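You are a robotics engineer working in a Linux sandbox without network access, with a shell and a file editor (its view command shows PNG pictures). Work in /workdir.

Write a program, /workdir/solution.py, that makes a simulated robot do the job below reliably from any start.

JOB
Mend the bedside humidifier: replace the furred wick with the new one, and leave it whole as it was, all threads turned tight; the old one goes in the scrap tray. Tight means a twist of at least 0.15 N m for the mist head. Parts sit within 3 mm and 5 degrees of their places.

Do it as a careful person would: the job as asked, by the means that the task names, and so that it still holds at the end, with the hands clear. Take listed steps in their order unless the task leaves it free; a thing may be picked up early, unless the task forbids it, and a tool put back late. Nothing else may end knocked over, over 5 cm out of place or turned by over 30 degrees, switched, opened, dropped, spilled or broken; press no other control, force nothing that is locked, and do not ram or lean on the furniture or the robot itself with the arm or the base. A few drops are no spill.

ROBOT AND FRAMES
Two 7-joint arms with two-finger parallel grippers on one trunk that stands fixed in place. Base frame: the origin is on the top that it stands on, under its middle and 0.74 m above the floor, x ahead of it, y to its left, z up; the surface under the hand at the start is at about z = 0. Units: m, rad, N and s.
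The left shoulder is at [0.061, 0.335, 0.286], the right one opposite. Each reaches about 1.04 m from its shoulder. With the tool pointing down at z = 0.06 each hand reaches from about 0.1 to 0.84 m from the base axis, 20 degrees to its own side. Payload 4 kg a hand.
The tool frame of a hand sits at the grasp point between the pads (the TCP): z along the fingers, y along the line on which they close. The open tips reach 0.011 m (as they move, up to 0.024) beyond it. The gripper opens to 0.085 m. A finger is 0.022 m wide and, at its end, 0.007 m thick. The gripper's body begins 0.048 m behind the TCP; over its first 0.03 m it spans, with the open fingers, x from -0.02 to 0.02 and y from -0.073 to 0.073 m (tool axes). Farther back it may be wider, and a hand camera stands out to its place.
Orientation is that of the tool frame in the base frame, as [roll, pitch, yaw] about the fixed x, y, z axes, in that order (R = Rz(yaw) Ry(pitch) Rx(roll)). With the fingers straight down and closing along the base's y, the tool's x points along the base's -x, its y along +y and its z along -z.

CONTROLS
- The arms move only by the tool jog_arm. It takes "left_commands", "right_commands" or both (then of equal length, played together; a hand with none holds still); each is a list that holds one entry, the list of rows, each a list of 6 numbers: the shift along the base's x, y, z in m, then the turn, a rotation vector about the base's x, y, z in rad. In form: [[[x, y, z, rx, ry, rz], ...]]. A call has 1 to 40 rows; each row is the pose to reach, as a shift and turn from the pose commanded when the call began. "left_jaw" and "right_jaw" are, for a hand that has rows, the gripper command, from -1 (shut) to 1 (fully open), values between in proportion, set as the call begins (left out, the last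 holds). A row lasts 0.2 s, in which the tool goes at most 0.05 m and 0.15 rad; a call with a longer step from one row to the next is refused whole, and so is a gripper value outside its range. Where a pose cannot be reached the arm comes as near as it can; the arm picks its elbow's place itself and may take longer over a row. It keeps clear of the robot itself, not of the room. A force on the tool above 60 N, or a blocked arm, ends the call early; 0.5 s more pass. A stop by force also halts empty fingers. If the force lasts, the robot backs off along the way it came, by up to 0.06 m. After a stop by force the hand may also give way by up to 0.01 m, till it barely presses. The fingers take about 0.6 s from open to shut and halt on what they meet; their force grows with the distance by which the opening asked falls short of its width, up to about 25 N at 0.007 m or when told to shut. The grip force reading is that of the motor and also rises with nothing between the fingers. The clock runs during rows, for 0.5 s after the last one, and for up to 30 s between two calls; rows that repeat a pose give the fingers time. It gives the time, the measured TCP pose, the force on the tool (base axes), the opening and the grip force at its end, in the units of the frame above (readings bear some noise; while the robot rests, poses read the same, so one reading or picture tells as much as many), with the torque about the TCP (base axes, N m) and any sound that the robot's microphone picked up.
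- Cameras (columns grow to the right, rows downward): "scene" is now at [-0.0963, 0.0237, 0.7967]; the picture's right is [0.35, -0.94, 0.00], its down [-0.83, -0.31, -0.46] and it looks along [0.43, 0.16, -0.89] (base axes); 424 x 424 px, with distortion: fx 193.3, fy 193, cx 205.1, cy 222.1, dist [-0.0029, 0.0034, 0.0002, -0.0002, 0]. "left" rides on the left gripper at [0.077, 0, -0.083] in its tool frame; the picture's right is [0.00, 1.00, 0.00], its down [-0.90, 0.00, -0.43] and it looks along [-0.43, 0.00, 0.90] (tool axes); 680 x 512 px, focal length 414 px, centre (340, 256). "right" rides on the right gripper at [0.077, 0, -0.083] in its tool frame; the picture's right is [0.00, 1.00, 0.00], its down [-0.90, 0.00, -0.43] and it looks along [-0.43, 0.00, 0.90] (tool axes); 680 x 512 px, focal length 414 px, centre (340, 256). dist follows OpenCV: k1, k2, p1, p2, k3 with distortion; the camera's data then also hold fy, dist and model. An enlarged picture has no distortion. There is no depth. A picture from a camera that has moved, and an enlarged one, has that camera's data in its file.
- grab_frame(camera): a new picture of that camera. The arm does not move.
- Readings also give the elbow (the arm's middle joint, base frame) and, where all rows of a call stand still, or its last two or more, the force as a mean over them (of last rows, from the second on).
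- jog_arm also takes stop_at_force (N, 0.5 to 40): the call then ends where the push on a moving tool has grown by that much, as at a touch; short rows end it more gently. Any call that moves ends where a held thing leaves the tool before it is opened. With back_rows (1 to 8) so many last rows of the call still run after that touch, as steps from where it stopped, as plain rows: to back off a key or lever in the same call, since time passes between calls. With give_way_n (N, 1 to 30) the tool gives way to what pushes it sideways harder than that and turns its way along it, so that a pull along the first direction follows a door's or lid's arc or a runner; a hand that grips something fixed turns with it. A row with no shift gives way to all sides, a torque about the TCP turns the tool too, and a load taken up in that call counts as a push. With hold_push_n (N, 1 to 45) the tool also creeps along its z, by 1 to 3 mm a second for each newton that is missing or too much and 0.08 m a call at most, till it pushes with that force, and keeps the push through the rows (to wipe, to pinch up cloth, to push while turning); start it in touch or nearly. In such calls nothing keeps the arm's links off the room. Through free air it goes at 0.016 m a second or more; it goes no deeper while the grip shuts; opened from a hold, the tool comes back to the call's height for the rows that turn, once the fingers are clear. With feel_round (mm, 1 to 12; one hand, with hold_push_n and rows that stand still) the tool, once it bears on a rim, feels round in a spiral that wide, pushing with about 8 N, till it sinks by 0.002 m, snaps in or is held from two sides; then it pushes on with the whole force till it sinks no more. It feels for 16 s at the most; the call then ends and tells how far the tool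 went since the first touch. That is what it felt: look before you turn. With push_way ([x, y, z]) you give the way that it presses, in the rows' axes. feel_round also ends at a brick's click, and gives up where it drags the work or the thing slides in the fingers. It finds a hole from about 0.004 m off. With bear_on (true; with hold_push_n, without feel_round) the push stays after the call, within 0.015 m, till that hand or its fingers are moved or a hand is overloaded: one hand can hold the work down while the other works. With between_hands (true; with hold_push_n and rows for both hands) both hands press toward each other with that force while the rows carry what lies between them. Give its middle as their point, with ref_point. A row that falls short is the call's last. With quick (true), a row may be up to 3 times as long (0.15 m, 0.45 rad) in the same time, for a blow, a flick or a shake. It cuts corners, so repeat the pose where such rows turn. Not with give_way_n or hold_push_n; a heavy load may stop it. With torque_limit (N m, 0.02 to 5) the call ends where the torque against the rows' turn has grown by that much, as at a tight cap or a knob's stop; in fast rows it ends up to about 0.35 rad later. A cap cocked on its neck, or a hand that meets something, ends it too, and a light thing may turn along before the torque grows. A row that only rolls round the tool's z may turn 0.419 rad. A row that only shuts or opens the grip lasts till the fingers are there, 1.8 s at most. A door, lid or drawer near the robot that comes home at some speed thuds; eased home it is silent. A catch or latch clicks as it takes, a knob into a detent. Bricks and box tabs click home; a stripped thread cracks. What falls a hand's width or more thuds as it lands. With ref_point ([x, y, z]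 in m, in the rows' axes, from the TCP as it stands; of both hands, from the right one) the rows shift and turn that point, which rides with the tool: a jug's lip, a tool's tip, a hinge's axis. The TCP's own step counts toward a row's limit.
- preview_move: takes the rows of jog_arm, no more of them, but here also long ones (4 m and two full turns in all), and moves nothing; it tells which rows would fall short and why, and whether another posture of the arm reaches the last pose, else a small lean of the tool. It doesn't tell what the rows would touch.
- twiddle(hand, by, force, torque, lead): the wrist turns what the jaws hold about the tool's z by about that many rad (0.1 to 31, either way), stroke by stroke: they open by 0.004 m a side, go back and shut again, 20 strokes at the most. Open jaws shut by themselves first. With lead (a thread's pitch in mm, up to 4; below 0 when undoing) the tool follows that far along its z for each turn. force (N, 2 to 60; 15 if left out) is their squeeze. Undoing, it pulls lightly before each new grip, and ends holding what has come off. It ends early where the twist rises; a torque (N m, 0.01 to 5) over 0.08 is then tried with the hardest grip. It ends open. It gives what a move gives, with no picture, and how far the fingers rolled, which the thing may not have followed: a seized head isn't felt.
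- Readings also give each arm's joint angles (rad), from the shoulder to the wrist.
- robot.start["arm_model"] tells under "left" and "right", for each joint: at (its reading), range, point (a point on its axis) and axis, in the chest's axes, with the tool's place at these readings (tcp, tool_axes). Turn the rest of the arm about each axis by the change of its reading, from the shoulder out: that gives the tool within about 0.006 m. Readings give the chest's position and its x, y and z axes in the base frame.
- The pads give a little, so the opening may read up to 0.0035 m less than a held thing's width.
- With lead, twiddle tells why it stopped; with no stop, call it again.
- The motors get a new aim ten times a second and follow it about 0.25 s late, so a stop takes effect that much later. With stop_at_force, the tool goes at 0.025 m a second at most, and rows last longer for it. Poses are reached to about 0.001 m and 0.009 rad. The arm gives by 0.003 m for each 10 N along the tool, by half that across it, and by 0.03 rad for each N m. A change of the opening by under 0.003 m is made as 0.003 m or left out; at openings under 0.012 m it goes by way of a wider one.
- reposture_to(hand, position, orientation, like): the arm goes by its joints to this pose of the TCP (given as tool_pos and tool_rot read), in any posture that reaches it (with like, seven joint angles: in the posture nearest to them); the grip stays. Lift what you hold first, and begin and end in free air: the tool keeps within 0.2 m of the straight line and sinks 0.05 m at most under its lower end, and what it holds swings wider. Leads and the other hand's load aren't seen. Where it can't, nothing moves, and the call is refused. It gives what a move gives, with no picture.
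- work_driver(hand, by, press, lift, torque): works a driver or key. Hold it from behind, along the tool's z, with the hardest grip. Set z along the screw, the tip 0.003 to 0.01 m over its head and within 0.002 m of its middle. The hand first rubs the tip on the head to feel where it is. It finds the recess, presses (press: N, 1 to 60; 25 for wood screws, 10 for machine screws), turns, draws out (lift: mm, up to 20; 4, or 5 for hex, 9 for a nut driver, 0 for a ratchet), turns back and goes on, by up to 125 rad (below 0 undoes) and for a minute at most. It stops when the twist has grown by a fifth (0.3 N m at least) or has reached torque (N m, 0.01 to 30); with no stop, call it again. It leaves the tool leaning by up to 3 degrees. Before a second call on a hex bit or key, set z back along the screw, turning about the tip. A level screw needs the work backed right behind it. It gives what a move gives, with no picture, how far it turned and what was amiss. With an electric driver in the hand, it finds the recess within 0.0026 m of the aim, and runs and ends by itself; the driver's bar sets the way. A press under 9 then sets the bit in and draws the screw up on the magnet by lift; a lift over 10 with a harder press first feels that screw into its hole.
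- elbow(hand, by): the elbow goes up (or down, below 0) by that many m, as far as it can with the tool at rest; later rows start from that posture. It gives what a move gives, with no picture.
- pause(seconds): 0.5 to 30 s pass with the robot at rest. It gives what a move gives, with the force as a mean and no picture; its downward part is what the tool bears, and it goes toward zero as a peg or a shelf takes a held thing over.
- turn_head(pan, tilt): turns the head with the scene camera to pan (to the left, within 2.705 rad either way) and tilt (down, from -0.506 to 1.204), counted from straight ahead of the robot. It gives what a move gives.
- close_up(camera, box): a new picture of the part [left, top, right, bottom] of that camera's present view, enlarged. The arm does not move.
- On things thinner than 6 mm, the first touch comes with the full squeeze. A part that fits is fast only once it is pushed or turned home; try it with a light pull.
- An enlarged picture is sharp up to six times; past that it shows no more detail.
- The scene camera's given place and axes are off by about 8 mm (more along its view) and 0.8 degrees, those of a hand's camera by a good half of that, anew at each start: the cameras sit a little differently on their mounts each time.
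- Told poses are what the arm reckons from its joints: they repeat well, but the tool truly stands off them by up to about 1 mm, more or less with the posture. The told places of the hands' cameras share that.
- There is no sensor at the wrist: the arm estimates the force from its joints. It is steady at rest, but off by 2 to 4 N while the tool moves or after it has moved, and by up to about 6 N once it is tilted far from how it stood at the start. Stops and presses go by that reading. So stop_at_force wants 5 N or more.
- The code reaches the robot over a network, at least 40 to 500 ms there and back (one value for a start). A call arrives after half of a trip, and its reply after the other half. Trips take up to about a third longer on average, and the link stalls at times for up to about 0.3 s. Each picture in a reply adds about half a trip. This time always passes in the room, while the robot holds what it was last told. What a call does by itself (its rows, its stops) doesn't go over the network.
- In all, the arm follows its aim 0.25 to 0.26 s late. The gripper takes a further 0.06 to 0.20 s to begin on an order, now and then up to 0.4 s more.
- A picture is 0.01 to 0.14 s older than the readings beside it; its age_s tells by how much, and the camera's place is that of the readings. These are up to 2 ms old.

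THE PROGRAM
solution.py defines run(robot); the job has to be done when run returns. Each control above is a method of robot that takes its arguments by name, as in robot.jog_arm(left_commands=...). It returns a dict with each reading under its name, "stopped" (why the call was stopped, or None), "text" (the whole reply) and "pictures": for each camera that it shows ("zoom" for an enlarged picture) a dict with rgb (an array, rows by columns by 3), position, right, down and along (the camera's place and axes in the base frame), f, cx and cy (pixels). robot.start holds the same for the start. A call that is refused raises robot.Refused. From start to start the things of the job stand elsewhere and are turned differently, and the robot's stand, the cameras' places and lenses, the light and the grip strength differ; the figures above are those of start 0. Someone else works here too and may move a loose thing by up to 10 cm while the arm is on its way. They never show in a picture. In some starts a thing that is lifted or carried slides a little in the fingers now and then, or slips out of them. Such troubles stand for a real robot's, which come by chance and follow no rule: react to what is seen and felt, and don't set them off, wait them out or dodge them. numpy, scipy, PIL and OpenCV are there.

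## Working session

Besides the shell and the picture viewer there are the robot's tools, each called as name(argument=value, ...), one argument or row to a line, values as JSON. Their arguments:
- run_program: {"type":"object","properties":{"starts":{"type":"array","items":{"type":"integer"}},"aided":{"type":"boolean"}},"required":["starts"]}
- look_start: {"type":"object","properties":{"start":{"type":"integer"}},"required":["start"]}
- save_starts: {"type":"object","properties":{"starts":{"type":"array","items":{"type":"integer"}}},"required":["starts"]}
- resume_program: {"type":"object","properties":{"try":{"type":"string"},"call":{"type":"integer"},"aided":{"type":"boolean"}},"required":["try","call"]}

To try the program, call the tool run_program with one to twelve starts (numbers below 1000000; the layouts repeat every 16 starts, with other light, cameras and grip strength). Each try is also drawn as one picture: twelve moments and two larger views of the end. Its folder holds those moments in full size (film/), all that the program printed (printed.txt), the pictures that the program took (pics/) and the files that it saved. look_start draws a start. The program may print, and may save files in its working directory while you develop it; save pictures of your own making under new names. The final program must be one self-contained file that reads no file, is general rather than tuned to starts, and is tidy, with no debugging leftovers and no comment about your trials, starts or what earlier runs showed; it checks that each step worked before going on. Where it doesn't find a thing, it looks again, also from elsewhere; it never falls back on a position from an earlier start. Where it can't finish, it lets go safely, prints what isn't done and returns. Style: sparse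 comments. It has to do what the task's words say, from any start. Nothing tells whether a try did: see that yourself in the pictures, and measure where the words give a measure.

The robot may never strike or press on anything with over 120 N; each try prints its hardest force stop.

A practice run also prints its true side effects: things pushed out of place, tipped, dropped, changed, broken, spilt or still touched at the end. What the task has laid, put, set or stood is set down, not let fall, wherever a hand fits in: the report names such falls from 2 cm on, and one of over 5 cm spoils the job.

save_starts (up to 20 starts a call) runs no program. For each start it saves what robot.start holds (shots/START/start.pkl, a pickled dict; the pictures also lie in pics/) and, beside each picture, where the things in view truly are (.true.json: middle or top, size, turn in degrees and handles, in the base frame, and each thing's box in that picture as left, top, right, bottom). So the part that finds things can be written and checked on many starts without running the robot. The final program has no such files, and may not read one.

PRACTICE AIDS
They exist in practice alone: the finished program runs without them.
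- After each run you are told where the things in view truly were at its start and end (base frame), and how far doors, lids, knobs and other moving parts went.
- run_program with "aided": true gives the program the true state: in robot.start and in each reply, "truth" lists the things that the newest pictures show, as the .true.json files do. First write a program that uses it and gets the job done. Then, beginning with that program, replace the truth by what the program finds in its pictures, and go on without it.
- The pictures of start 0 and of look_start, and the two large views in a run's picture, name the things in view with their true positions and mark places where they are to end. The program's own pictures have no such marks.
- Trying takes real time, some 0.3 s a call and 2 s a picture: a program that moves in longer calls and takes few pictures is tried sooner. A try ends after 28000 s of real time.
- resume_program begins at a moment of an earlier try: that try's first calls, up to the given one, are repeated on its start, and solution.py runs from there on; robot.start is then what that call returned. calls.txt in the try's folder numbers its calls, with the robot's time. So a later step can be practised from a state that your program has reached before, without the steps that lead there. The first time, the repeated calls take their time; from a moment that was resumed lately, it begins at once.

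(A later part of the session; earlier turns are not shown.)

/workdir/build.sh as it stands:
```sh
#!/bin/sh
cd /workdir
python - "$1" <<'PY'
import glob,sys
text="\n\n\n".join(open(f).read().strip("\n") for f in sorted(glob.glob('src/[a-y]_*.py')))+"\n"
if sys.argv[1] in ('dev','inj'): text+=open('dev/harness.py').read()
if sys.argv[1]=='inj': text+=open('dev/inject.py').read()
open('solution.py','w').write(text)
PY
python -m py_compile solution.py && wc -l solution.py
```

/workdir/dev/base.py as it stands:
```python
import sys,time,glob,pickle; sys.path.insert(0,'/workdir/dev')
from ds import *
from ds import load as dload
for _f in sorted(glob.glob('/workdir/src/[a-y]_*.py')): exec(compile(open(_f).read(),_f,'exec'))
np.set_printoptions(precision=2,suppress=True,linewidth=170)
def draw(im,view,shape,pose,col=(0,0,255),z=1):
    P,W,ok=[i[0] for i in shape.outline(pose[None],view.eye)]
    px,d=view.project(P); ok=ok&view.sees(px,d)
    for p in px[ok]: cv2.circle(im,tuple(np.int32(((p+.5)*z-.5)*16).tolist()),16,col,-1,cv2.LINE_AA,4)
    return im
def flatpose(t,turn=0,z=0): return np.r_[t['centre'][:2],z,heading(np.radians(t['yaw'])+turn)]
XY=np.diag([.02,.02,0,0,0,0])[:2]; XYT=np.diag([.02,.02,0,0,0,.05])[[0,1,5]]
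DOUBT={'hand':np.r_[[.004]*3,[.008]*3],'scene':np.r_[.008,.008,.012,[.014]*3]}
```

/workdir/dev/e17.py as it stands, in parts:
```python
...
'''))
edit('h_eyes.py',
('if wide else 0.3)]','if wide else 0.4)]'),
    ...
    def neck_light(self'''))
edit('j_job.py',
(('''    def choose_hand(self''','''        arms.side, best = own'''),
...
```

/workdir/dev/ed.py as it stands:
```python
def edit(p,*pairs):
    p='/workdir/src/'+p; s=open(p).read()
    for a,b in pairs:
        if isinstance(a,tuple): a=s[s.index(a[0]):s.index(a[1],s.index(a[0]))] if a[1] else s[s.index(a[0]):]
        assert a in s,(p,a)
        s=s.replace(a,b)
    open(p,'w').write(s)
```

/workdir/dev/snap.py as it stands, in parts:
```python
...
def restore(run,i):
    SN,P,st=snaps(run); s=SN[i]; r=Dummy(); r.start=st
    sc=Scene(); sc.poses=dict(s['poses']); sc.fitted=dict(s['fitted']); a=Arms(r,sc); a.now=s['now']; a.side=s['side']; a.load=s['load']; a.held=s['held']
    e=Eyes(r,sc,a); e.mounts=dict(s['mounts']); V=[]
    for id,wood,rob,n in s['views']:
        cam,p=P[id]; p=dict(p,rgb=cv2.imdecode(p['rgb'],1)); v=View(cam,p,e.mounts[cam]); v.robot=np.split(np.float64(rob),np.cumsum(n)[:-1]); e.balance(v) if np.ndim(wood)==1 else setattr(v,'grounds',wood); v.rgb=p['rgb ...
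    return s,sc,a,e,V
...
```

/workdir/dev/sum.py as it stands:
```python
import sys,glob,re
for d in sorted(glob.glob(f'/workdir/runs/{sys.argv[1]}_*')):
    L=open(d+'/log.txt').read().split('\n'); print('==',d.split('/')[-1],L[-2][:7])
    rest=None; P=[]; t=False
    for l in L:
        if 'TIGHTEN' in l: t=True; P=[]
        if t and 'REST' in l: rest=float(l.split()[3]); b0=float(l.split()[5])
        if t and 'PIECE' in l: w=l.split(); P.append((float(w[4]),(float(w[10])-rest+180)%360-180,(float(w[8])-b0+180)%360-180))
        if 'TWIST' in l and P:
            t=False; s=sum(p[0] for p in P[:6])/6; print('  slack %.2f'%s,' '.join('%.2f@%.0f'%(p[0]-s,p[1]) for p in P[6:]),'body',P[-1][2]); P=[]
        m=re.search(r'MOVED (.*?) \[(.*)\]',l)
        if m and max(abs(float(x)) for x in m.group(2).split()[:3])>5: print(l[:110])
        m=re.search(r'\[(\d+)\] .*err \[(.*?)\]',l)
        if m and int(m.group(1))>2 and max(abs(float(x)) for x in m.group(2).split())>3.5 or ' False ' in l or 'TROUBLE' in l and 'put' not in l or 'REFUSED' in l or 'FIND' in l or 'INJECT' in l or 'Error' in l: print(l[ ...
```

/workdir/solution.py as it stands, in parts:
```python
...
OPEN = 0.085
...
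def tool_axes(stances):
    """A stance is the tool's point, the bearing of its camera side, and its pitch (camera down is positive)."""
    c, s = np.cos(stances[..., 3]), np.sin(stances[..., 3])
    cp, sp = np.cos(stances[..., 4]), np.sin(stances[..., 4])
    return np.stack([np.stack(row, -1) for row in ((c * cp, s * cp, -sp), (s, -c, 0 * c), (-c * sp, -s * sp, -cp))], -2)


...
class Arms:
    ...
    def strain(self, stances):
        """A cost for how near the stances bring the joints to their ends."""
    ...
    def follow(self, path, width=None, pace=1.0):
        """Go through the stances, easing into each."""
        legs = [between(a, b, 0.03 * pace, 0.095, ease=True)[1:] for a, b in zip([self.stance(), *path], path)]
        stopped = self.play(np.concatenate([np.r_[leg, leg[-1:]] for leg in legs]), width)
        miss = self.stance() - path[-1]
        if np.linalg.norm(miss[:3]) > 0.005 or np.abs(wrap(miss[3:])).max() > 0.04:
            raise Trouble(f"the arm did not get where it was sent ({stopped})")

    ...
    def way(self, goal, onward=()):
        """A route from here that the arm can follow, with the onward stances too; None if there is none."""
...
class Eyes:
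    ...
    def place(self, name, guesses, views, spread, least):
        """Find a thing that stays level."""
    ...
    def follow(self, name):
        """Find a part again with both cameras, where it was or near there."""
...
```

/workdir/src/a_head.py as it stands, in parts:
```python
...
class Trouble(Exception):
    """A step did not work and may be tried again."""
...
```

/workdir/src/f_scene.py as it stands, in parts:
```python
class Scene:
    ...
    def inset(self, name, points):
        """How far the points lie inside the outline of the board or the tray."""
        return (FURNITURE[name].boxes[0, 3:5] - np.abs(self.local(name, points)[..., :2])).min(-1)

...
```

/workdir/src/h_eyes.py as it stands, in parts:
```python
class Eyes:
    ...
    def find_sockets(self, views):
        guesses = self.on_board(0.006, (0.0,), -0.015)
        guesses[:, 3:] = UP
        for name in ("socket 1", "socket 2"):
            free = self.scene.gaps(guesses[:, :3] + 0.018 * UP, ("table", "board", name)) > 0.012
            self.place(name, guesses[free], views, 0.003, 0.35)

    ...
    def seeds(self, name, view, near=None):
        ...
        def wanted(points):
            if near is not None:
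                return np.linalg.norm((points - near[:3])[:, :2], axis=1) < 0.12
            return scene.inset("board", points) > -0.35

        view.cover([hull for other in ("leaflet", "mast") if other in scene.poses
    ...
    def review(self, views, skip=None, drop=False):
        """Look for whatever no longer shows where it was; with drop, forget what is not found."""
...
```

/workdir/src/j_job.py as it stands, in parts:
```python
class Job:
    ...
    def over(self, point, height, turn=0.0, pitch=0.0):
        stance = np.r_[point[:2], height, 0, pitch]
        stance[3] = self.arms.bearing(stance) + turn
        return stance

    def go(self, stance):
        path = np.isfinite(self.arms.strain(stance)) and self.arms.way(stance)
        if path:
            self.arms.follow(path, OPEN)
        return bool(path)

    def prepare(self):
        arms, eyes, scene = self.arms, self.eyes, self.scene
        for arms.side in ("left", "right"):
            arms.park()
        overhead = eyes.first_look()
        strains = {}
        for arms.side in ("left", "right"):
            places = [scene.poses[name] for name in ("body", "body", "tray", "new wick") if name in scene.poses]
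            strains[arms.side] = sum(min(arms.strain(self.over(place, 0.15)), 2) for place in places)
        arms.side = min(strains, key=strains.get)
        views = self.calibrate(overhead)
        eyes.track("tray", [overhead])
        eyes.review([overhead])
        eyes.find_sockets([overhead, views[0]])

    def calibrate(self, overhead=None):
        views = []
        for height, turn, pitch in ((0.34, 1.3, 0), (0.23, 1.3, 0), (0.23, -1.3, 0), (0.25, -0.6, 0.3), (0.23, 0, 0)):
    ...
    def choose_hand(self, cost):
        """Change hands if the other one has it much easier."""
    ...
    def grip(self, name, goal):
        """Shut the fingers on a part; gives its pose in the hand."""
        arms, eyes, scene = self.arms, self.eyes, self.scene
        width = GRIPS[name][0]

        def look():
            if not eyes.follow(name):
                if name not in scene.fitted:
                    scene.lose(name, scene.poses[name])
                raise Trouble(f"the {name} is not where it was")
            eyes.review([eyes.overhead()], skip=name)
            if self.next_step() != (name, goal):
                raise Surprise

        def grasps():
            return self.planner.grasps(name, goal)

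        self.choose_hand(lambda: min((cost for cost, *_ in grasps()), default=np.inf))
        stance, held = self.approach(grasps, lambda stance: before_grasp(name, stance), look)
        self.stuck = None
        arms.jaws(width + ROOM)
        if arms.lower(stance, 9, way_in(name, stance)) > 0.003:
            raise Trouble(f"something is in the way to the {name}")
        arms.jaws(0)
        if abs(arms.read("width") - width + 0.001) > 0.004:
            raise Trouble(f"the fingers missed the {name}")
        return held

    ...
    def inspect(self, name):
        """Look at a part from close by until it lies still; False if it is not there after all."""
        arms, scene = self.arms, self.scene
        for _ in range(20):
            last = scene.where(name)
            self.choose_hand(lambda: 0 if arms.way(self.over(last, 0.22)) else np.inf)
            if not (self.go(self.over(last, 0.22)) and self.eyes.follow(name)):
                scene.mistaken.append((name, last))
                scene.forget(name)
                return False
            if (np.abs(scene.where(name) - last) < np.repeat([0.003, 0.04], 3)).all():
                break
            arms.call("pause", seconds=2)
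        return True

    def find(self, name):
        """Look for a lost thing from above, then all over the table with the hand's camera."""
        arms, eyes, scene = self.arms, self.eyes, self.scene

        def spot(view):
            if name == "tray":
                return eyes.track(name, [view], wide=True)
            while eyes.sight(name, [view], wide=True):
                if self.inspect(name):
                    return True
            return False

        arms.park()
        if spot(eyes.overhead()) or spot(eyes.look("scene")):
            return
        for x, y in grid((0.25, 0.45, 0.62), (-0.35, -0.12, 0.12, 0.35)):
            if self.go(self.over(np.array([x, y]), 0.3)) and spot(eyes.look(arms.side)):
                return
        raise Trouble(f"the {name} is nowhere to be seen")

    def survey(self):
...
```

run_program(
  starts=[112,113,114,115,124,125,126,127,130,146],
  aided=true,
)

```text
start 112: the program ran to its end; ended at 476 s after 183 calls; force stops 0; side effects: none; picture: runs/031_start112/film.png
truly, at the start (base frame, m): humidifier body middle [0.338, 0.161, 0.056], turned -131.0 degrees; new wick middle [0.106, 0.075, 0.053], turned -115.0 degrees; humidifier hood middle [0.338, 0.161, 0.119], turned -131.0 degrees; mist head middle [0.338, 0.161, 0.105], turned -131.0 degrees; scrap tray inside top [0.399, 0.382, 0.014], turned -122.0 degrees; humidifier leaflet middle [0.618, 0.001, 0.133], turned -135.0 degrees; scrap tray middle [0.399, 0.382, 0.023], turned -122.0 degrees; humidifier parts board middle [0.33, 0.196, 0.016], turned -122.0 degrees
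truly, at the end (base frame, m): humidifier body middle [0.339, 0.16, 0.056], turned -132.0 degrees; humidifier hood middle [0.34, 0.161, 0.119], turned -132.0 degrees; mist head middle [0.339, 0.16, 0.105], turned 46.0 degrees; furred wick middle [0.4, 0.384, 0.025], turned -30.0 degrees; scrap tray inside top [0.399, 0.382, 0.014], turned -122.0 degrees; scrap tray middle [0.399, 0.382, 0.023], turned -122.0 degrees
The wick is replaced, the mist head is tight and the hood is back on.

start 113: the program ran to its end; ended at 552 s after 225 calls; force stops 0; side effects: none; picture: runs/031_start113/film.png
truly, at the start (base frame, m): humidifier body middle [0.27, -0.085, 0.056], turned -90.0 degrees; new wick middle [0.307, -0.203, 0.053], turned -109.0 degrees; humidifier hood middle [0.27, -0.085, 0.119], turned -90.0 degrees; mist head middle [0.27, -0.085, 0.105], turned -90.0 degrees; scrap tray inside top [0.296, 0.147, 0.014], turned -93.0 degrees; humidifier leaflet middle [0.626, -0.248, 0.133], turned -85.0 degrees; humidifier parts board middle [0.325, -0.05, 0.016], turned -93.0 degrees; scrap tray middle [0.296, 0.147, 0.023], turned -93.0 degrees
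truly, at the end (base frame, m): humidifier body middle [0.271, -0.085, 0.056], turned -90.0 degrees; humidifier hood middle [0.271, -0.085, 0.119], turned -88.0 degrees; mist head middle [0.271, -0.085, 0.105], turned 97.0 degrees; furred wick middle [0.294, 0.146, 0.025], turned -165.0 degrees; scrap tray inside top [0.296, 0.147, 0.014], turned -93.0 degrees
the hood slipped out; looking again
the mist head slipped out; looking again
the fingers missed the mist head; looking again
The wick is replaced, the mist head is tight and the hood is back on.

start 114: the program ran to its end; ended at 542 s after 222 calls; force stops 0; side effects: none; picture: runs/031_start114/film.png
truly, at the start (base frame, m): humidifier body middle [0.385, -0.058, 0.056], turned -70.0 degrees; new wick middle [0.159, -0.233, 0.011], turned 88.0 degrees; humidifier hood middle [0.385, -0.058, 0.119], turned -70.0 degrees; mist head middle [0.385, -0.058, 0.105], turned -70.0 degrees; scrap tray inside top [0.334, 0.12, 0.014], turned -91.0 degrees; scrap tray middle [0.334, 0.12, 0.023], turned -91.0 degrees; humidifier leaflet middle [0.651, -0.106, 0.133], turned -90.0 degrees; humidifier parts board middle [0.369, -0.076, 0.016], turned -91.0 degrees
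truly, at the end (base frame, m): humidifier body middle [0.387, -0.06, 0.056], turned -73.0 degrees; humidifier hood middle [0.388, -0.06, 0.119], turned -67.0 degrees; mist head middle [0.387, -0.06, 0.105], turned 123.0 degrees; furred wick middle [0.331, 0.118, 0.025], turned -39.0 degrees; scrap tray inside top [0.331, 0.121, 0.014], turned -93.0 degrees
The wick is replaced, the mist head is tight and the hood is back on.

start 115: the program ran to its end; ended at 461 s after 189 calls; force stops 0; side effects: none; picture: runs/031_start115/film.png
truly, at the start (base frame, m): humidifier body middle [0.264, 0.083, 0.056], turned -133.0 degrees; new wick middle [0.265, -0.169, 0.053], turned -66.0 degrees; humidifier hood middle [0.264, 0.083, 0.119], turned -133.0 degrees; scrap tray inside top [0.244, 0.239, 0.014], turned -85.0 degrees; humidifier leaflet middle [0.595, -0.008, 0.133], turned -89.0 degrees; humidifier parts board middle [0.301, 0.049, 0.016], turned -85.0 degrees; scrap tray middle [0.244, 0.239, 0.023], turned -85.0 degrees
truly, at the end (base frame, m): humidifier body middle [0.265, 0.084, 0.056], turned -134.0 degrees; humidifier hood middle [0.265, 0.084, 0.119], turned -132.0 degrees; mist head middle [0.265, 0.084, 0.105], turned 31.0 degrees; furred wick middle [0.244, 0.238, 0.025], turned -176.0 degrees; scrap tray inside top [0.244, 0.24, 0.014], turned -85.0 degrees
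The wick is replaced, the mist head is tight and the hood is back on.

start 124: the program ran to its end; ended at 292 s after 220 calls; force stops 0; side effects: none; picture: runs/031_start124/film.png
truly, at the start (base frame, m): humidifier body middle [0.277, 0.015, 0.056], turned -137.0 degrees; new wick middle [0.286, -0.094, 0.053], turned -15.0 degrees; humidifier hood middle [0.277, 0.015, 0.119], turned -137.0 degrees; scrap tray inside top [0.239, 0.172, 0.014], turned -90.0 degrees; humidifier leaflet middle [0.585, -0.033, 0.133], turned -83.0 degrees; scrap tray middle [0.239, 0.172, 0.023], turned -90.0 degrees; humidifier parts board middle [0.281, -0.023, 0.016], turned -90.0 degrees
truly, at the end (base frame, m): humidifier body middle [0.277, 0.015, 0.056], turned -136.0 degrees; new wick middle [0.286, -0.094, 0.053], turned -15.0 degrees; humidifier hood middle [0.361, -0.083, 0.051], turned -135.0 degrees; mist head middle [0.371, 0.096, 0.027], turned 54.0 degrees; furred wick middle [0.237, 0.17, 0.025], turned -155.0 degrees; scrap tray inside top [0.239, 0.172, 0.014], turned -90.0 degrees
there is no way to get there; looking again
there is no way to get there; looking again
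there is no way to get there; looking again
there is no way to get there; looking again
there is no way to get there; looking again
there is no way to get there; looking again
le "solution.py", line 1666, in g
    if _ST['cpu'] > _MAXT: raise RuntimeError('too many troubles')
                           ^^^^^^^^^^^^^^^^^^^^^^^^^^^^^^^^^^^^^^^
RuntimeError: too many troubles

start 125: the program ran to its end; ended at 525 s after 241 calls; force stops 0; side effects: none; picture: runs/031_start125/film.png
truly, at the start (base frame, m): humidifier body middle [0.266, -0.041, 0.056], turned -102.0 degrees; new wick middle [0.236, -0.237, 0.053], turned 21.0 degrees; humidifier hood middle [0.266, -0.041, 0.119], turned -102.0 degrees; mist head middle [0.266, -0.041, 0.105], turned -102.0 degrees; scrap tray inside top [0.266, 0.186, 0.014], turned -95.0 degrees; humidifier leaflet middle [0.601, -0.18, 0.133], turned -91.0 degrees; scrap tray middle [0.266, 0.186, 0.023], turned -95.0 degrees; humidifier parts board middle [0.29, -0.012, 0.016], turned -95.0 degrees
truly, at the end (base frame, m): humidifier body middle [0.266, -0.04, 0.056], turned -102.0 degrees; humidifier hood middle [0.267, -0.04, 0.119], turned -106.0 degrees; mist head middle [0.266, -0.04, 0.105], turned 92.0 degrees; furred wick middle [0.253, 0.187, 0.025], turned -25.0 degrees; scrap tray inside top [0.266, 0.186, 0.014], turned -95.0 degrees
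the hood slipped out; looking again
the hood slipped out; looking again
The wick is replaced, the mist head is tight and the hood is back on.

start 126: the program ran to its end; ended at 473 s after 186 calls; force stops 0; side effects: none; picture: runs/031_start126/film.png
truly, at the start (base frame, m): humidifier body middle [0.565, 0.108, 0.056], turned -142.0 degrees; new wick middle [0.43, 0.099, 0.053], turned 1.0 degrees; humidifier hood middle [0.565, 0.108, 0.119], turned -142.0 degrees; scrap tray inside top [0.801, 0.148, 0.014], turned -179.0 degrees; humidifier leaflet middle [0.535, -0.266, 0.133], turned 173.0 degrees; humidifier parts board middle [0.606, 0.105, 0.016], turned -179.0 degrees
truly, at the end (base frame, m): humidifier body middle [0.567, 0.106, 0.056], turned -142.0 degrees; humidifier hood middle [0.568, 0.106, 0.119], turned -139.0 degrees; mist head middle [0.567, 0.106, 0.105], turned -130.0 degrees; furred wick middle [0.803, 0.148, 0.025], turned 93.0 degrees; scrap tray inside top [0.801, 0.148, 0.014], turned -179.0 degrees
The wick is replaced, the mist head is tight and the hood is back on.

start 127: the program ran to its end; ended at 471 s after 183 calls; force stops 0; side effects: none; picture: runs/031_start127/film.png
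truly, at the start (base frame, m): humidifier body middle [0.327, 0.325, 0.056], turned -109.0 degrees; new wick middle [0.251, 0.076, 0.053], turned 8.0 degrees; humidifier hood middle [0.327, 0.325, 0.119], turned -109.0 degrees; scrap tray inside top [0.455, 0.431, 0.014], turned -127.0 degrees; scrap tray middle [0.455, 0.431, 0.023], turned -127.0 degrees; humidifier leaflet middle [0.517, -0.086, 0.133], turned -141.0 degrees; humidifier parts board middle [0.368, 0.252, 0.016], turned -127.0 degrees
truly, at the end (base frame, m): humidifier body middle [0.328, 0.325, 0.056], turned -111.0 degrees; humidifier hood middle [0.328, 0.325, 0.119], turned -109.0 degrees; mist head middle [0.328, 0.325, 0.105], turned 83.0 degrees; furred wick middle [0.455, 0.442, 0.025], turned -9.0 degrees; scrap tray inside top [0.455, 0.431, 0.014], turned -127.0 degrees; scrap tray middle [0.455, 0.431, 0.023], turned -127.0 degrees
The wick is replaced, the mist head is tight and the hood is back on.

start 130: the program ran to its end; ended at 524 s after 223 calls; force stops 0; side effects: none; picture: runs/031_start130/film.png
truly, at the start (base frame, m): humidifier body middle [0.385, -0.058, 0.056], turned -70.0 degrees; new wick middle [0.159, -0.233, 0.011], turned 88.0 degrees; humidifier hood middle [0.385, -0.058, 0.119], turned -70.0 degrees; mist head middle [0.385, -0.058, 0.105], turned -70.0 degrees; scrap tray inside top [0.334, 0.12, 0.014], turned -91.0 degrees; scrap tray middle [0.334, 0.12, 0.023], turned -91.0 degrees; humidifier leaflet middle [0.651, -0.106, 0.133], turned -90.0 degrees; humidifier parts board middle [0.369, -0.076, 0.016], turned -91.0 degrees
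truly, at the end (base frame, m): humidifier body middle [0.385, -0.058, 0.056], turned -70.0 degrees; humidifier hood middle [0.386, -0.059, 0.119], turned -70.0 degrees; mist head middle [0.385, -0.058, 0.105], turned 123.0 degrees; furred wick middle [0.333, 0.118, 0.025], turned -32.0 degrees; scrap tray inside top [0.334, 0.12, 0.014], turned -91.0 degrees
The wick is replaced, the mist head is tight and the hood is back on.

start 146: the program ran to its end; ended at 542 s after 219 calls; force stops 0; side effects: none; picture: runs/031_start146/film.png
truly, at the start (base frame, m): humidifier body middle [0.385, -0.058, 0.056], turned -70.0 degrees; new wick middle [0.159, -0.233, 0.011], turned 88.0 degrees; humidifier hood middle [0.385, -0.058, 0.119], turned -70.0 degrees; mist head middle [0.385, -0.058, 0.105], turned -70.0 degrees; scrap tray inside top [0.334, 0.12, 0.014], turned -91.0 degrees; scrap tray middle [0.334, 0.12, 0.023], turned -91.0 degrees; humidifier parts board middle [0.369, -0.076, 0.016], turned -91.0 degrees; humidifier leaflet middle [0.651, -0.106, 0.133], turned -90.0 degrees
truly, at the end (base frame, m): humidifier body middle [0.386, -0.058, 0.056], turned -71.0 degrees; humidifier hood middle [0.387, -0.058, 0.119], turned -70.0 degrees; mist head middle [0.386, -0.058, 0.105], turned 118.0 degrees; furred wick middle [0.332, 0.119, 0.025], turned -32.0 degrees; scrap tray inside top [0.334, 0.12, 0.014], turned -92.0 degrees
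The wick is replaced, the mist head is tight and the hood is back on.
```

```bash
cd /workdir; python dev/sum.py 031 | cut -c1-150; awk '$1>=236' runs/031_start124/log.txt | cut -c1-250 | head -24;  grep "placings\|grasps" runs/031_start124/log.txt | head -12
```

```text
== 031_start112  475.4 
  slack -0.06 0.19@5 0.38@8 0.13@8 0.39@9 0.31@9 body 0.0
== 031_start113  551.2 
  63.1 TROUBLE carry the hood slipped out
  71.0  [5] track body () [] True [0.51, 0.47] err [17.6 -3.1]  0.1s
  71.0  [6] sight mist head () ['wide'] False [0.04, -0.1, -0.22] err [17.6 -3.1  0. ] tilt 0/0 fitted 0.5s
  71.0 FIND hood right
  71.0  [7] sight hood () ['wide'] True [0.83, 0.45, 0.44] err [-3.6  1.2  8.1] tilt 0/0  1.6s
 239.2 TROUBLE carry the mist head slipped out
 247.5 FIND mist head right
 334.2 TROUBLE carry the fingers missed the mist head
  slack 0.06 0.36@8 0.43@10 0.30@11 0.29@11 body 0.0
== 031_start114  541.6 
 308.3  [17] sight new wick () [] True [0.65] err [-5.  -1.8  0. ] tilt 0/180  0.2s
  slack 0.07 0.26@8 0.34@13 0.45@15 0.04@16 body -3.0
== 031_start115  461.2 
 217.4  [11] track body () [] False [0.36, 0.36] err [-0.9  1.4]  0.3s
  slack 0.13 0.34@8 0.54@12 0.44@15 0.24@15 body -2.0
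== 031_start124 
 250.3 TROUBLE carry there is no way to get there
 250.3 TROUBLE carry there is no way to get there
 250.3 TROUBLE carry there is no way to get there
 250.3 TROUBLE carry there is no way to get there
 250.3 TROUBLE carry there is no way to get there
 250.3 TROUBLE carry there is no way to get there
    if _ST['cpu'] > _MAXT: raise RuntimeError('too many troubles')
RuntimeError: too many troubles
== 031_start125  524.8 
  56.1 TROUBLE carry the hood slipped out
  67.5  [5] track body () [] True [0.51, 0.43] err [18.5 -3.6]  0.2s
  67.5  [6] sight mist head () ['wide'] False [0.06, -0.0, -0.03] err [18.5 -3.6  0. ] tilt 0/0 fitted 0.6s
  67.5 FIND hood left
  67.5  [7] sight hood () ['wide'] True [0.75, 0.55, 0.33] err [-6.4  0.7 11.9] tilt 0/0  1.3s
  93.8 TROUBLE carry the hood slipped out
 100.1  [11] track body () [] False [0.47, 0.43] err [ 0.2 -0.9]  0.1s
 100.1  [12] track body () ['wide'] False [0.47, 0.43] err [ 0.2 -0.9]  0.2s
 100.1  [13] sight mist head () ['wide'] False [-0.01, -0.02, -0.14] err [ 0.2 -0.9  0. ] tilt 0/0 fitted 0.6s
 100.1  [14] track body () [] False [0.47, 0.43] err [ 0.2 -0.9]  0.1s
 100.1 FIND hood left
 100.1  [15] sight hood () ['wide'] True [0.77, 0.76, 0.33] err [-4.8  0.   9.7] tilt 0/0  1.4s
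  slack -0.11 0.14@6 0.50@11 0.52@13 0.32@13 body 0.0
== 031_start126  473.1 
  slack 0.02 0.28@7 0.27@8 0.11@8 0.27@8 0.51@12 0.27@12 body -2.0
== 031_start127  470.3 
  slack 0.12 0.10@4 0.27@7 0.34@12 0.36@12 0.13@13 body -1.0
== 031_start130  523.6 
  slack 0.12 0.27@8 0.24@9 0.37@10 0.08@10 body 0.0
== 031_start146  541.9 
 301.7  [17] sight new wick () [] True [0.77] err [-2.6 -0.8 -3.6] tilt 8/180  0.2s
  slack 0.10 0.27@7 0.15@8 0.28@10 0.57@14 0.07@14 body -1.0
 243.8   #103 jog_ r 14 {right_jaw: 1.0} [260.7  95.3 399.3] F [-0.4 -0.8  0.7] Tz -0.25 w 0.0853 g 0.0   
 247.2   #104 jog_ r 14 {right_jaw: 1.0} [ 284.1 -317.9  400.3] F [-0.9 -0.1 -1.5] Tz -0.09 w 0.0853 g 0.0   
 250.3   #105 jog_ r 13 {right_jaw: 1.0} [ 300.6 -559.9  400.2] F [-0.7  0.3  0.9] Tz -0.16 w 0.0853 g 0.1   
 250.3  grasps new wick aside right 5 5.16 az/pitch [167.6  37.2] held [-20.2  -0.   35.7] 1.6s
 250.3   preview right hand would fall short: row 8, 9, 10, 11, 12, 13, 14, 15 (row 8: the arm would meet the robot's body; short by 0.056 m and 0.297 rad; another posture of th
 250.3   preview right hand would fall short: row 15, 16, 17, 18, 19, 20, 21 (row 15: the arm would meet the robot's body; short by 0.063 m and 0.297 rad; another posture of the
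 250.3   preview right hand would fall short: row 8, 9, 10, 11, 12, 13, 14, 15 (row 8: the arm would meet the robot's body; short by 0.065 m and 0.332 rad; another posture of th
 250.3   preview right hand would fall short: row 15, 16, 17, 18, 19, 20, 21 (row 15: the arm would meet the robot's body; short by 0.076 m and 0.349 rad; another posture of the
 250.3   preview right hand would fall short: row 8, 9, 10, 11, 12, 13, 14, 15 (row 8: the arm would meet the robot's body; short by 0.056 m and 0.297 rad; another posture of th
 250.3   preview right hand would fall short: row 14, 15, 16, 17, 18, 19, 20 (row 14: the arm would meet the robot's body; short by 0.056 m and 0.262 rad; another posture of the
 250.3   preview right hand would fall short: row 8, 9, 10, 11, 12, 13, 14, 15 (row 8: the arm would meet the robot's body; short by 0.046 m and 0.227 rad; another posture of th
 250.3   preview right hand would fall short: row 14, 15, 16, 17, 18, 19, 20 (row 14: the arm would meet the robot's body; short by 0.042 m and 0.192 rad; another posture of the
 250.3   preview right hand would fall short: row 8, 9, 10, 11, 12, 13, 14, 15 (row 8: the arm would meet the robot's body; short by 0.042 m and 0.209 rad; another posture of th
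 250.3   preview right hand would fall short: row 15, 16, 17, 18, 19, 20, 21 (row 15: the arm would meet the robot's body; short by 0.04 m and 0.209 rad; another posture of the 
 250.3 TROUBLE carry there is no way to get there
 250.3 BACK_OFF right
 250.3 SURVEY right
 250.3  [15] track body () [] True [0.87] err [ 1.1 -0.1]  0.0s
 250.3 CARRY new wick aside right
 250.3  grasps new wick aside right 5 5.16 az/pitch [167.6  37.2] held [-20.2  -0.   35.7] 1.6s
 250.3  grasps new wick aside left 0  0.9s
 250.3  grasps new wick aside right 5 5.16 az/pitch [167.6  37.2] held [-20.2  -0.   35.7] 1.6s
 250.3   preview right hand would fall short: row 8, 9, 10, 11, 12, 13, 14, 15 (row 8: the arm would meet the robot's body; short by 0.056 m and 0.297 rad; another posture of th
 250.3   preview right hand would fall short: row 15, 16, 17, 18, 19, 20, 21 (row 15: the arm would meet the robot's body; short by 0.063 m and 0.297 rad; another posture of the
  47.5  grasps hood aside right 6 1.70 az/pitch [60.6  0. ] held [ 0.  0. 45.] 0.2s
  47.5  grasps hood aside right 6 1.70 az/pitch [60.6  0. ] held [ 0.  0. 45.] 0.2s
  50.6  grasps hood aside right 6 1.69 az/pitch [60.6  0. ] held [ 0.  0. 45.] 0.3s
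  58.5  placings 10 1.52 [361.3 -83.5  96. ] az/pitch [60.6  0. ] 0.0s
  61.8  placings 10 1.26 [361.4 -82.9 101.5] az/pitch [60.7  0.2] 0.0s
  71.0  grasps mist head aside right 3 1.46 az/pitch [60.7  0. ] held [ 0.   0.  13.8] 0.2s
  71.0  grasps mist head aside right 3 1.46 az/pitch [60.7  0. ] held [ 0.   0.  13.8] 0.2s
  74.0  grasps mist head aside right 3 1.46 az/pitch [60.8  0. ] held [ 0.   0.  13.8] 0.2s
 182.0  placings 10 1.30 [370.7  96.5  40.8] az/pitch [69.1  0. ] 0.1s
 192.8  placings 10 0.50 [370.4  95.6  40.9] az/pitch [69.2 -0.2] 0.1s
 202.8  grasps old wick tray right 9 3.24 az/pitch [129.2  59.6] held [38.4 -0.  35.4] 1.7s
 202.8  grasps old wick tray right 9 3.24 az/pitch [129.2  59.6] held [38.4 -0.  35.4] 1.5s
```

```bash
cd /workdir; grep " \[[0-9]*\] " runs/031_start124/log.txt | head -16 | cut -c1-140; C=3 python dev/snap.py 031_start124:2,4; python - <<'E'
import sys; sys.path.insert(0,'dev')
from snap import *
s,sc,a,e,V=restore('031_start124',15)
for k,p in sc.poses.items(): print(k,np.round(p,3))
E
```

```text
  20.1  [0] track body () [] True [0.76] err [-18.3   0.8]  0.2s
  20.1  [1] track tray () [] True [0.94] err [-21.9  -0.9]  0.4s
  20.1  [2] sight new wick () ['wide'] True [0.81, 0.62, 0.6] err [-392.9  123.4  -42. ] tilt 90/0  1.0s
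  47.5  [3] track tray () [] True [0.94] err [ 0.1 -1.5]  0.0s
  50.6  [4] sight hood () [] True [0.8] err [0.6 0.1 0.5] tilt 0/0 fitted 0.2s
  61.8  [5] in_hand hood () [] None [0.76] err [ 0.1 -0.4  1. ] tilt 0/0  0.2s
  71.0  [6] sight hood () [] True [0.68] err [ 0.1 -0.8  0. ] tilt 0/0  0.2s
  74.0  [7] sight mist head () [] True [0.93] err [0.5 0.2 0.3] tilt 0/0 fitted 0.2s
 192.8  [8] in_hand mist head () [] None [0.86] err [0.8 0.2 0.2] tilt 1/1  0.1s
 202.8  [9] sight mist head () [] True [0.88] err [0.9 0.2 0. ] tilt 0/0  0.2s
 211.1  [11] track body () [] True [0.64] err [ 1.2 -0. ]  0.1s
 211.1  [10] sight old wick () [] True [0.65, 0.64] err [ 1.2 -0.   0. ] tilt 0/0 fitted 0.2s
 224.8  [12] in_hand old wick () [] None [0.83] err [ 0.  -0.6  1.7] tilt 74/74  0.2s
 224.8  [13] track tray () [] True [0.92] err [-0.1 -1.1]  0.1s
 235.1  [14] sight old wick () [] True [0.79, 0.79, 0.79] err [ 0.7 -0.8  0. ] tilt 90/90  0.5s
 250.3  [15] track body () [] True [0.87] err [ 1.1 -0.1]  0.0s
031_start124[2] sight new wick () ['wide'] True [0.81, 0.62, 0.6, 0.42, 0.39] err [-392.9  123.4  -42. ] tilt 90/0  1.0s
031_start124[4] sight hood () [] True [0.8] err [0.6 0.1 0.5] tilt 0/0 fitted 0.2s
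mast [0. 0. 0. 1. 0. 0.]
board [ 0.28 -0.02  0.   -0.    1.    0.  ]
leaflet [ 0.57 -0.03  0.    0.14 -0.99  0.  ]
body [0.28 0.01 0.01 0.   0.   1.  ]
tray [ 0.24  0.17  0.01 -0.    1.    0.  ]
new wick [-0.09  0.03  0.01 -0.98  0.22  0.  ]
socket 1 [ 0.22 -0.17  0.01  0.    0.    1.  ]
socket 2 [ 0.32 -0.17  0.01  0.    0.    1.  ]
hood [ 0.36 -0.08  0.05  0.    0.    1.  ]
mist head [0.37 0.1  0.03 0.   0.   1.  ]
old wick [ 0.24  0.17  0.03 -0.42  0.91  0.  ]
```

View /workdir/v/a.png

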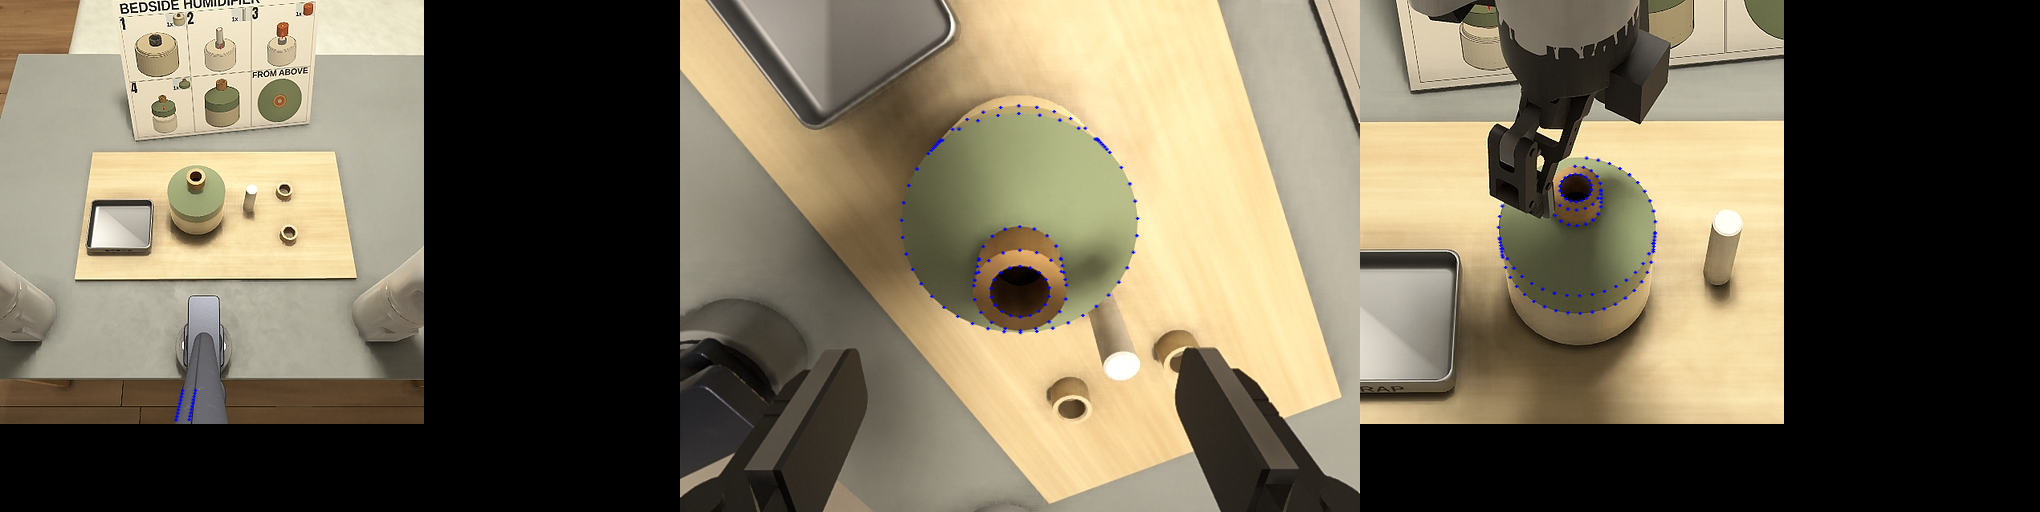

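```bash
cd /workdir/dev; python - <<'E'
from ed import edit
edit('h_eyes.py',('''            if near is not None:
                return np.linalg.norm((points - near[:3])[:, :2], axis=1) < 0.12
            return scene.inset("board", points) > -0.35
''','''            behind_mast = (points[:, 0] < 0.03) & (np.abs(points[:, 1]) < 0.12)
            if near is not None:
                return (np.linalg.norm((points - near[:3])[:, :2], axis=1) < 0.12) & ~behind_mast
            return (scene.inset("board", points) > -0.35) & ~behind_mast
'''))
edit('j_job.py',('''        eyes.review([overhead])
        eyes.find_sockets([overhead, views[0]])
''','''        eyes.review([overhead])
        if "new wick" in scene.poses:
            self.inspect("new wick")
        eyes.find_sockets([overhead, views[0]])
'''),('''        self.choose_hand(lambda: min((cost for cost, *_ in grasps()), default=np.inf))
''','''        if self.stuck and name not in scene.fitted and not self.inspect(name):
            raise Trouble(f"the {name} is not where it seemed to be")
        self.choose_hand(lambda: min((cost for cost, *_ in grasps()), default=np.inf))
'''))
E
cd ..; ./build.sh dev;  python dev/snap.py 031_start124:2; cat dev/base.py | head -30; cat dev/t16.py
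```

```text
1701 solution.py
031_start124[2] sight new wick () ['wide'] True [0.62, 0.6, 0.42, 0.39, 0.35] err [-19.7   0.3   0. ] tilt 0/0  1.2s
import sys,time,glob,pickle; sys.path.insert(0,'/workdir/dev')
from ds import *
from ds import load as dload
for _f in sorted(glob.glob('/workdir/src/[a-y]_*.py')): exec(compile(open(_f).read(),_f,'exec'))
np.set_printoptions(precision=2,suppress=True,linewidth=170)
def draw(im,view,shape,pose,col=(0,0,255),z=1):
    P,W,ok=[i[0] for i in shape.outline(pose[None],view.eye)]
    px,d=view.project(P); ok=ok&view.sees(px,d)
    for p in px[ok]: cv2.circle(im,tuple(np.int32(((p+.5)*z-.5)*16).tolist()),16,col,-1,cv2.LINE_AA,4)
    return im
def flatpose(t,turn=0,z=0): return np.r_[t['centre'][:2],z,heading(np.radians(t['yaw'])+turn)]
XY=np.diag([.02,.02,0,0,0,0])[:2]; XYT=np.diag([.02,.02,0,0,0,.05])[[0,1,5]]
DOUBT={'hand':np.r_[[.004]*3,[.008]*3],'scene':np.r_[.008,.008,.012,[.014]*3]}
from snap import *
bad=0;n=0
for run in sys.argv[1:]:
    for i,s in enumerate(snaps(run)[0]):
        if os.environ.get('ONLY') and os.environ['ONLY'] not in s['name']: continue
        l,r,err,_=redo(run,i); n+=1
        if os.environ.get('ALL') or r is False or err is None or (np.abs(err).max()>3 and i>2): print(l)
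print(n)
```

```bash
cd /workdir/dev; python - <<'E'
from ed import edit
edit('j_job.py',(('''    def go(self, stance):''','''    def prepare'''),'''    def vantages(self, pose):
        """Stances from which the hand's camera has a good view of a place."""
        stances = np.array([self.over(pose, 0.22, *angles) for angles in ((0, 0), (1, 0), (-1, 0), (0, -0.5), (0, 0.5))])
        stances[:, :2] -= 0.18 * tool_axes(stances)[:, 2, :2]
        return stances

    def way_to_any(self, stances):
        ways = (self.arms.way(stance) for stance in stances if np.isfinite(self.arms.strain(stance)))
        return next(filter(None, ways), None)

    def go(self, *stances):
        path = self.way_to_any(stances)
        if path:
            self.arms.follow(path, OPEN)
        return bool(path)

'''),('''            self.choose_hand(lambda: 0 if arms.way(self.over(last, 0.22)) else np.inf)
            if not (self.go(self.over(last, 0.22)) and self.eyes.follow(name)):
''','''            self.choose_hand(lambda: 0 if self.way_to_any(self.vantages(last)) else np.inf)
            if not (self.go(*self.vantages(last)) and self.eyes.follow(name)):
'''),('''        raise Trouble(f"the {name} is nowhere to be seen")
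''','''        scene.mistaken.clear()
        raise Trouble(f"the {name} is nowhere to be seen")
'''))
E
cd ..; ./build.sh dev; cat >> solution.py <<'E'
Job.carry = lambda s, *a: (_ for _ in ()).throw(SystemExit)
_run2 = run
def run(robot):
    try: _run2(robot)
    except SystemExit: print('stop')
E
python -m py_compile solution.py
```

```text
1712 solution.py
```

```bash
cd /workdir; ./build.sh dev
```

```text
1712 solution.py
```

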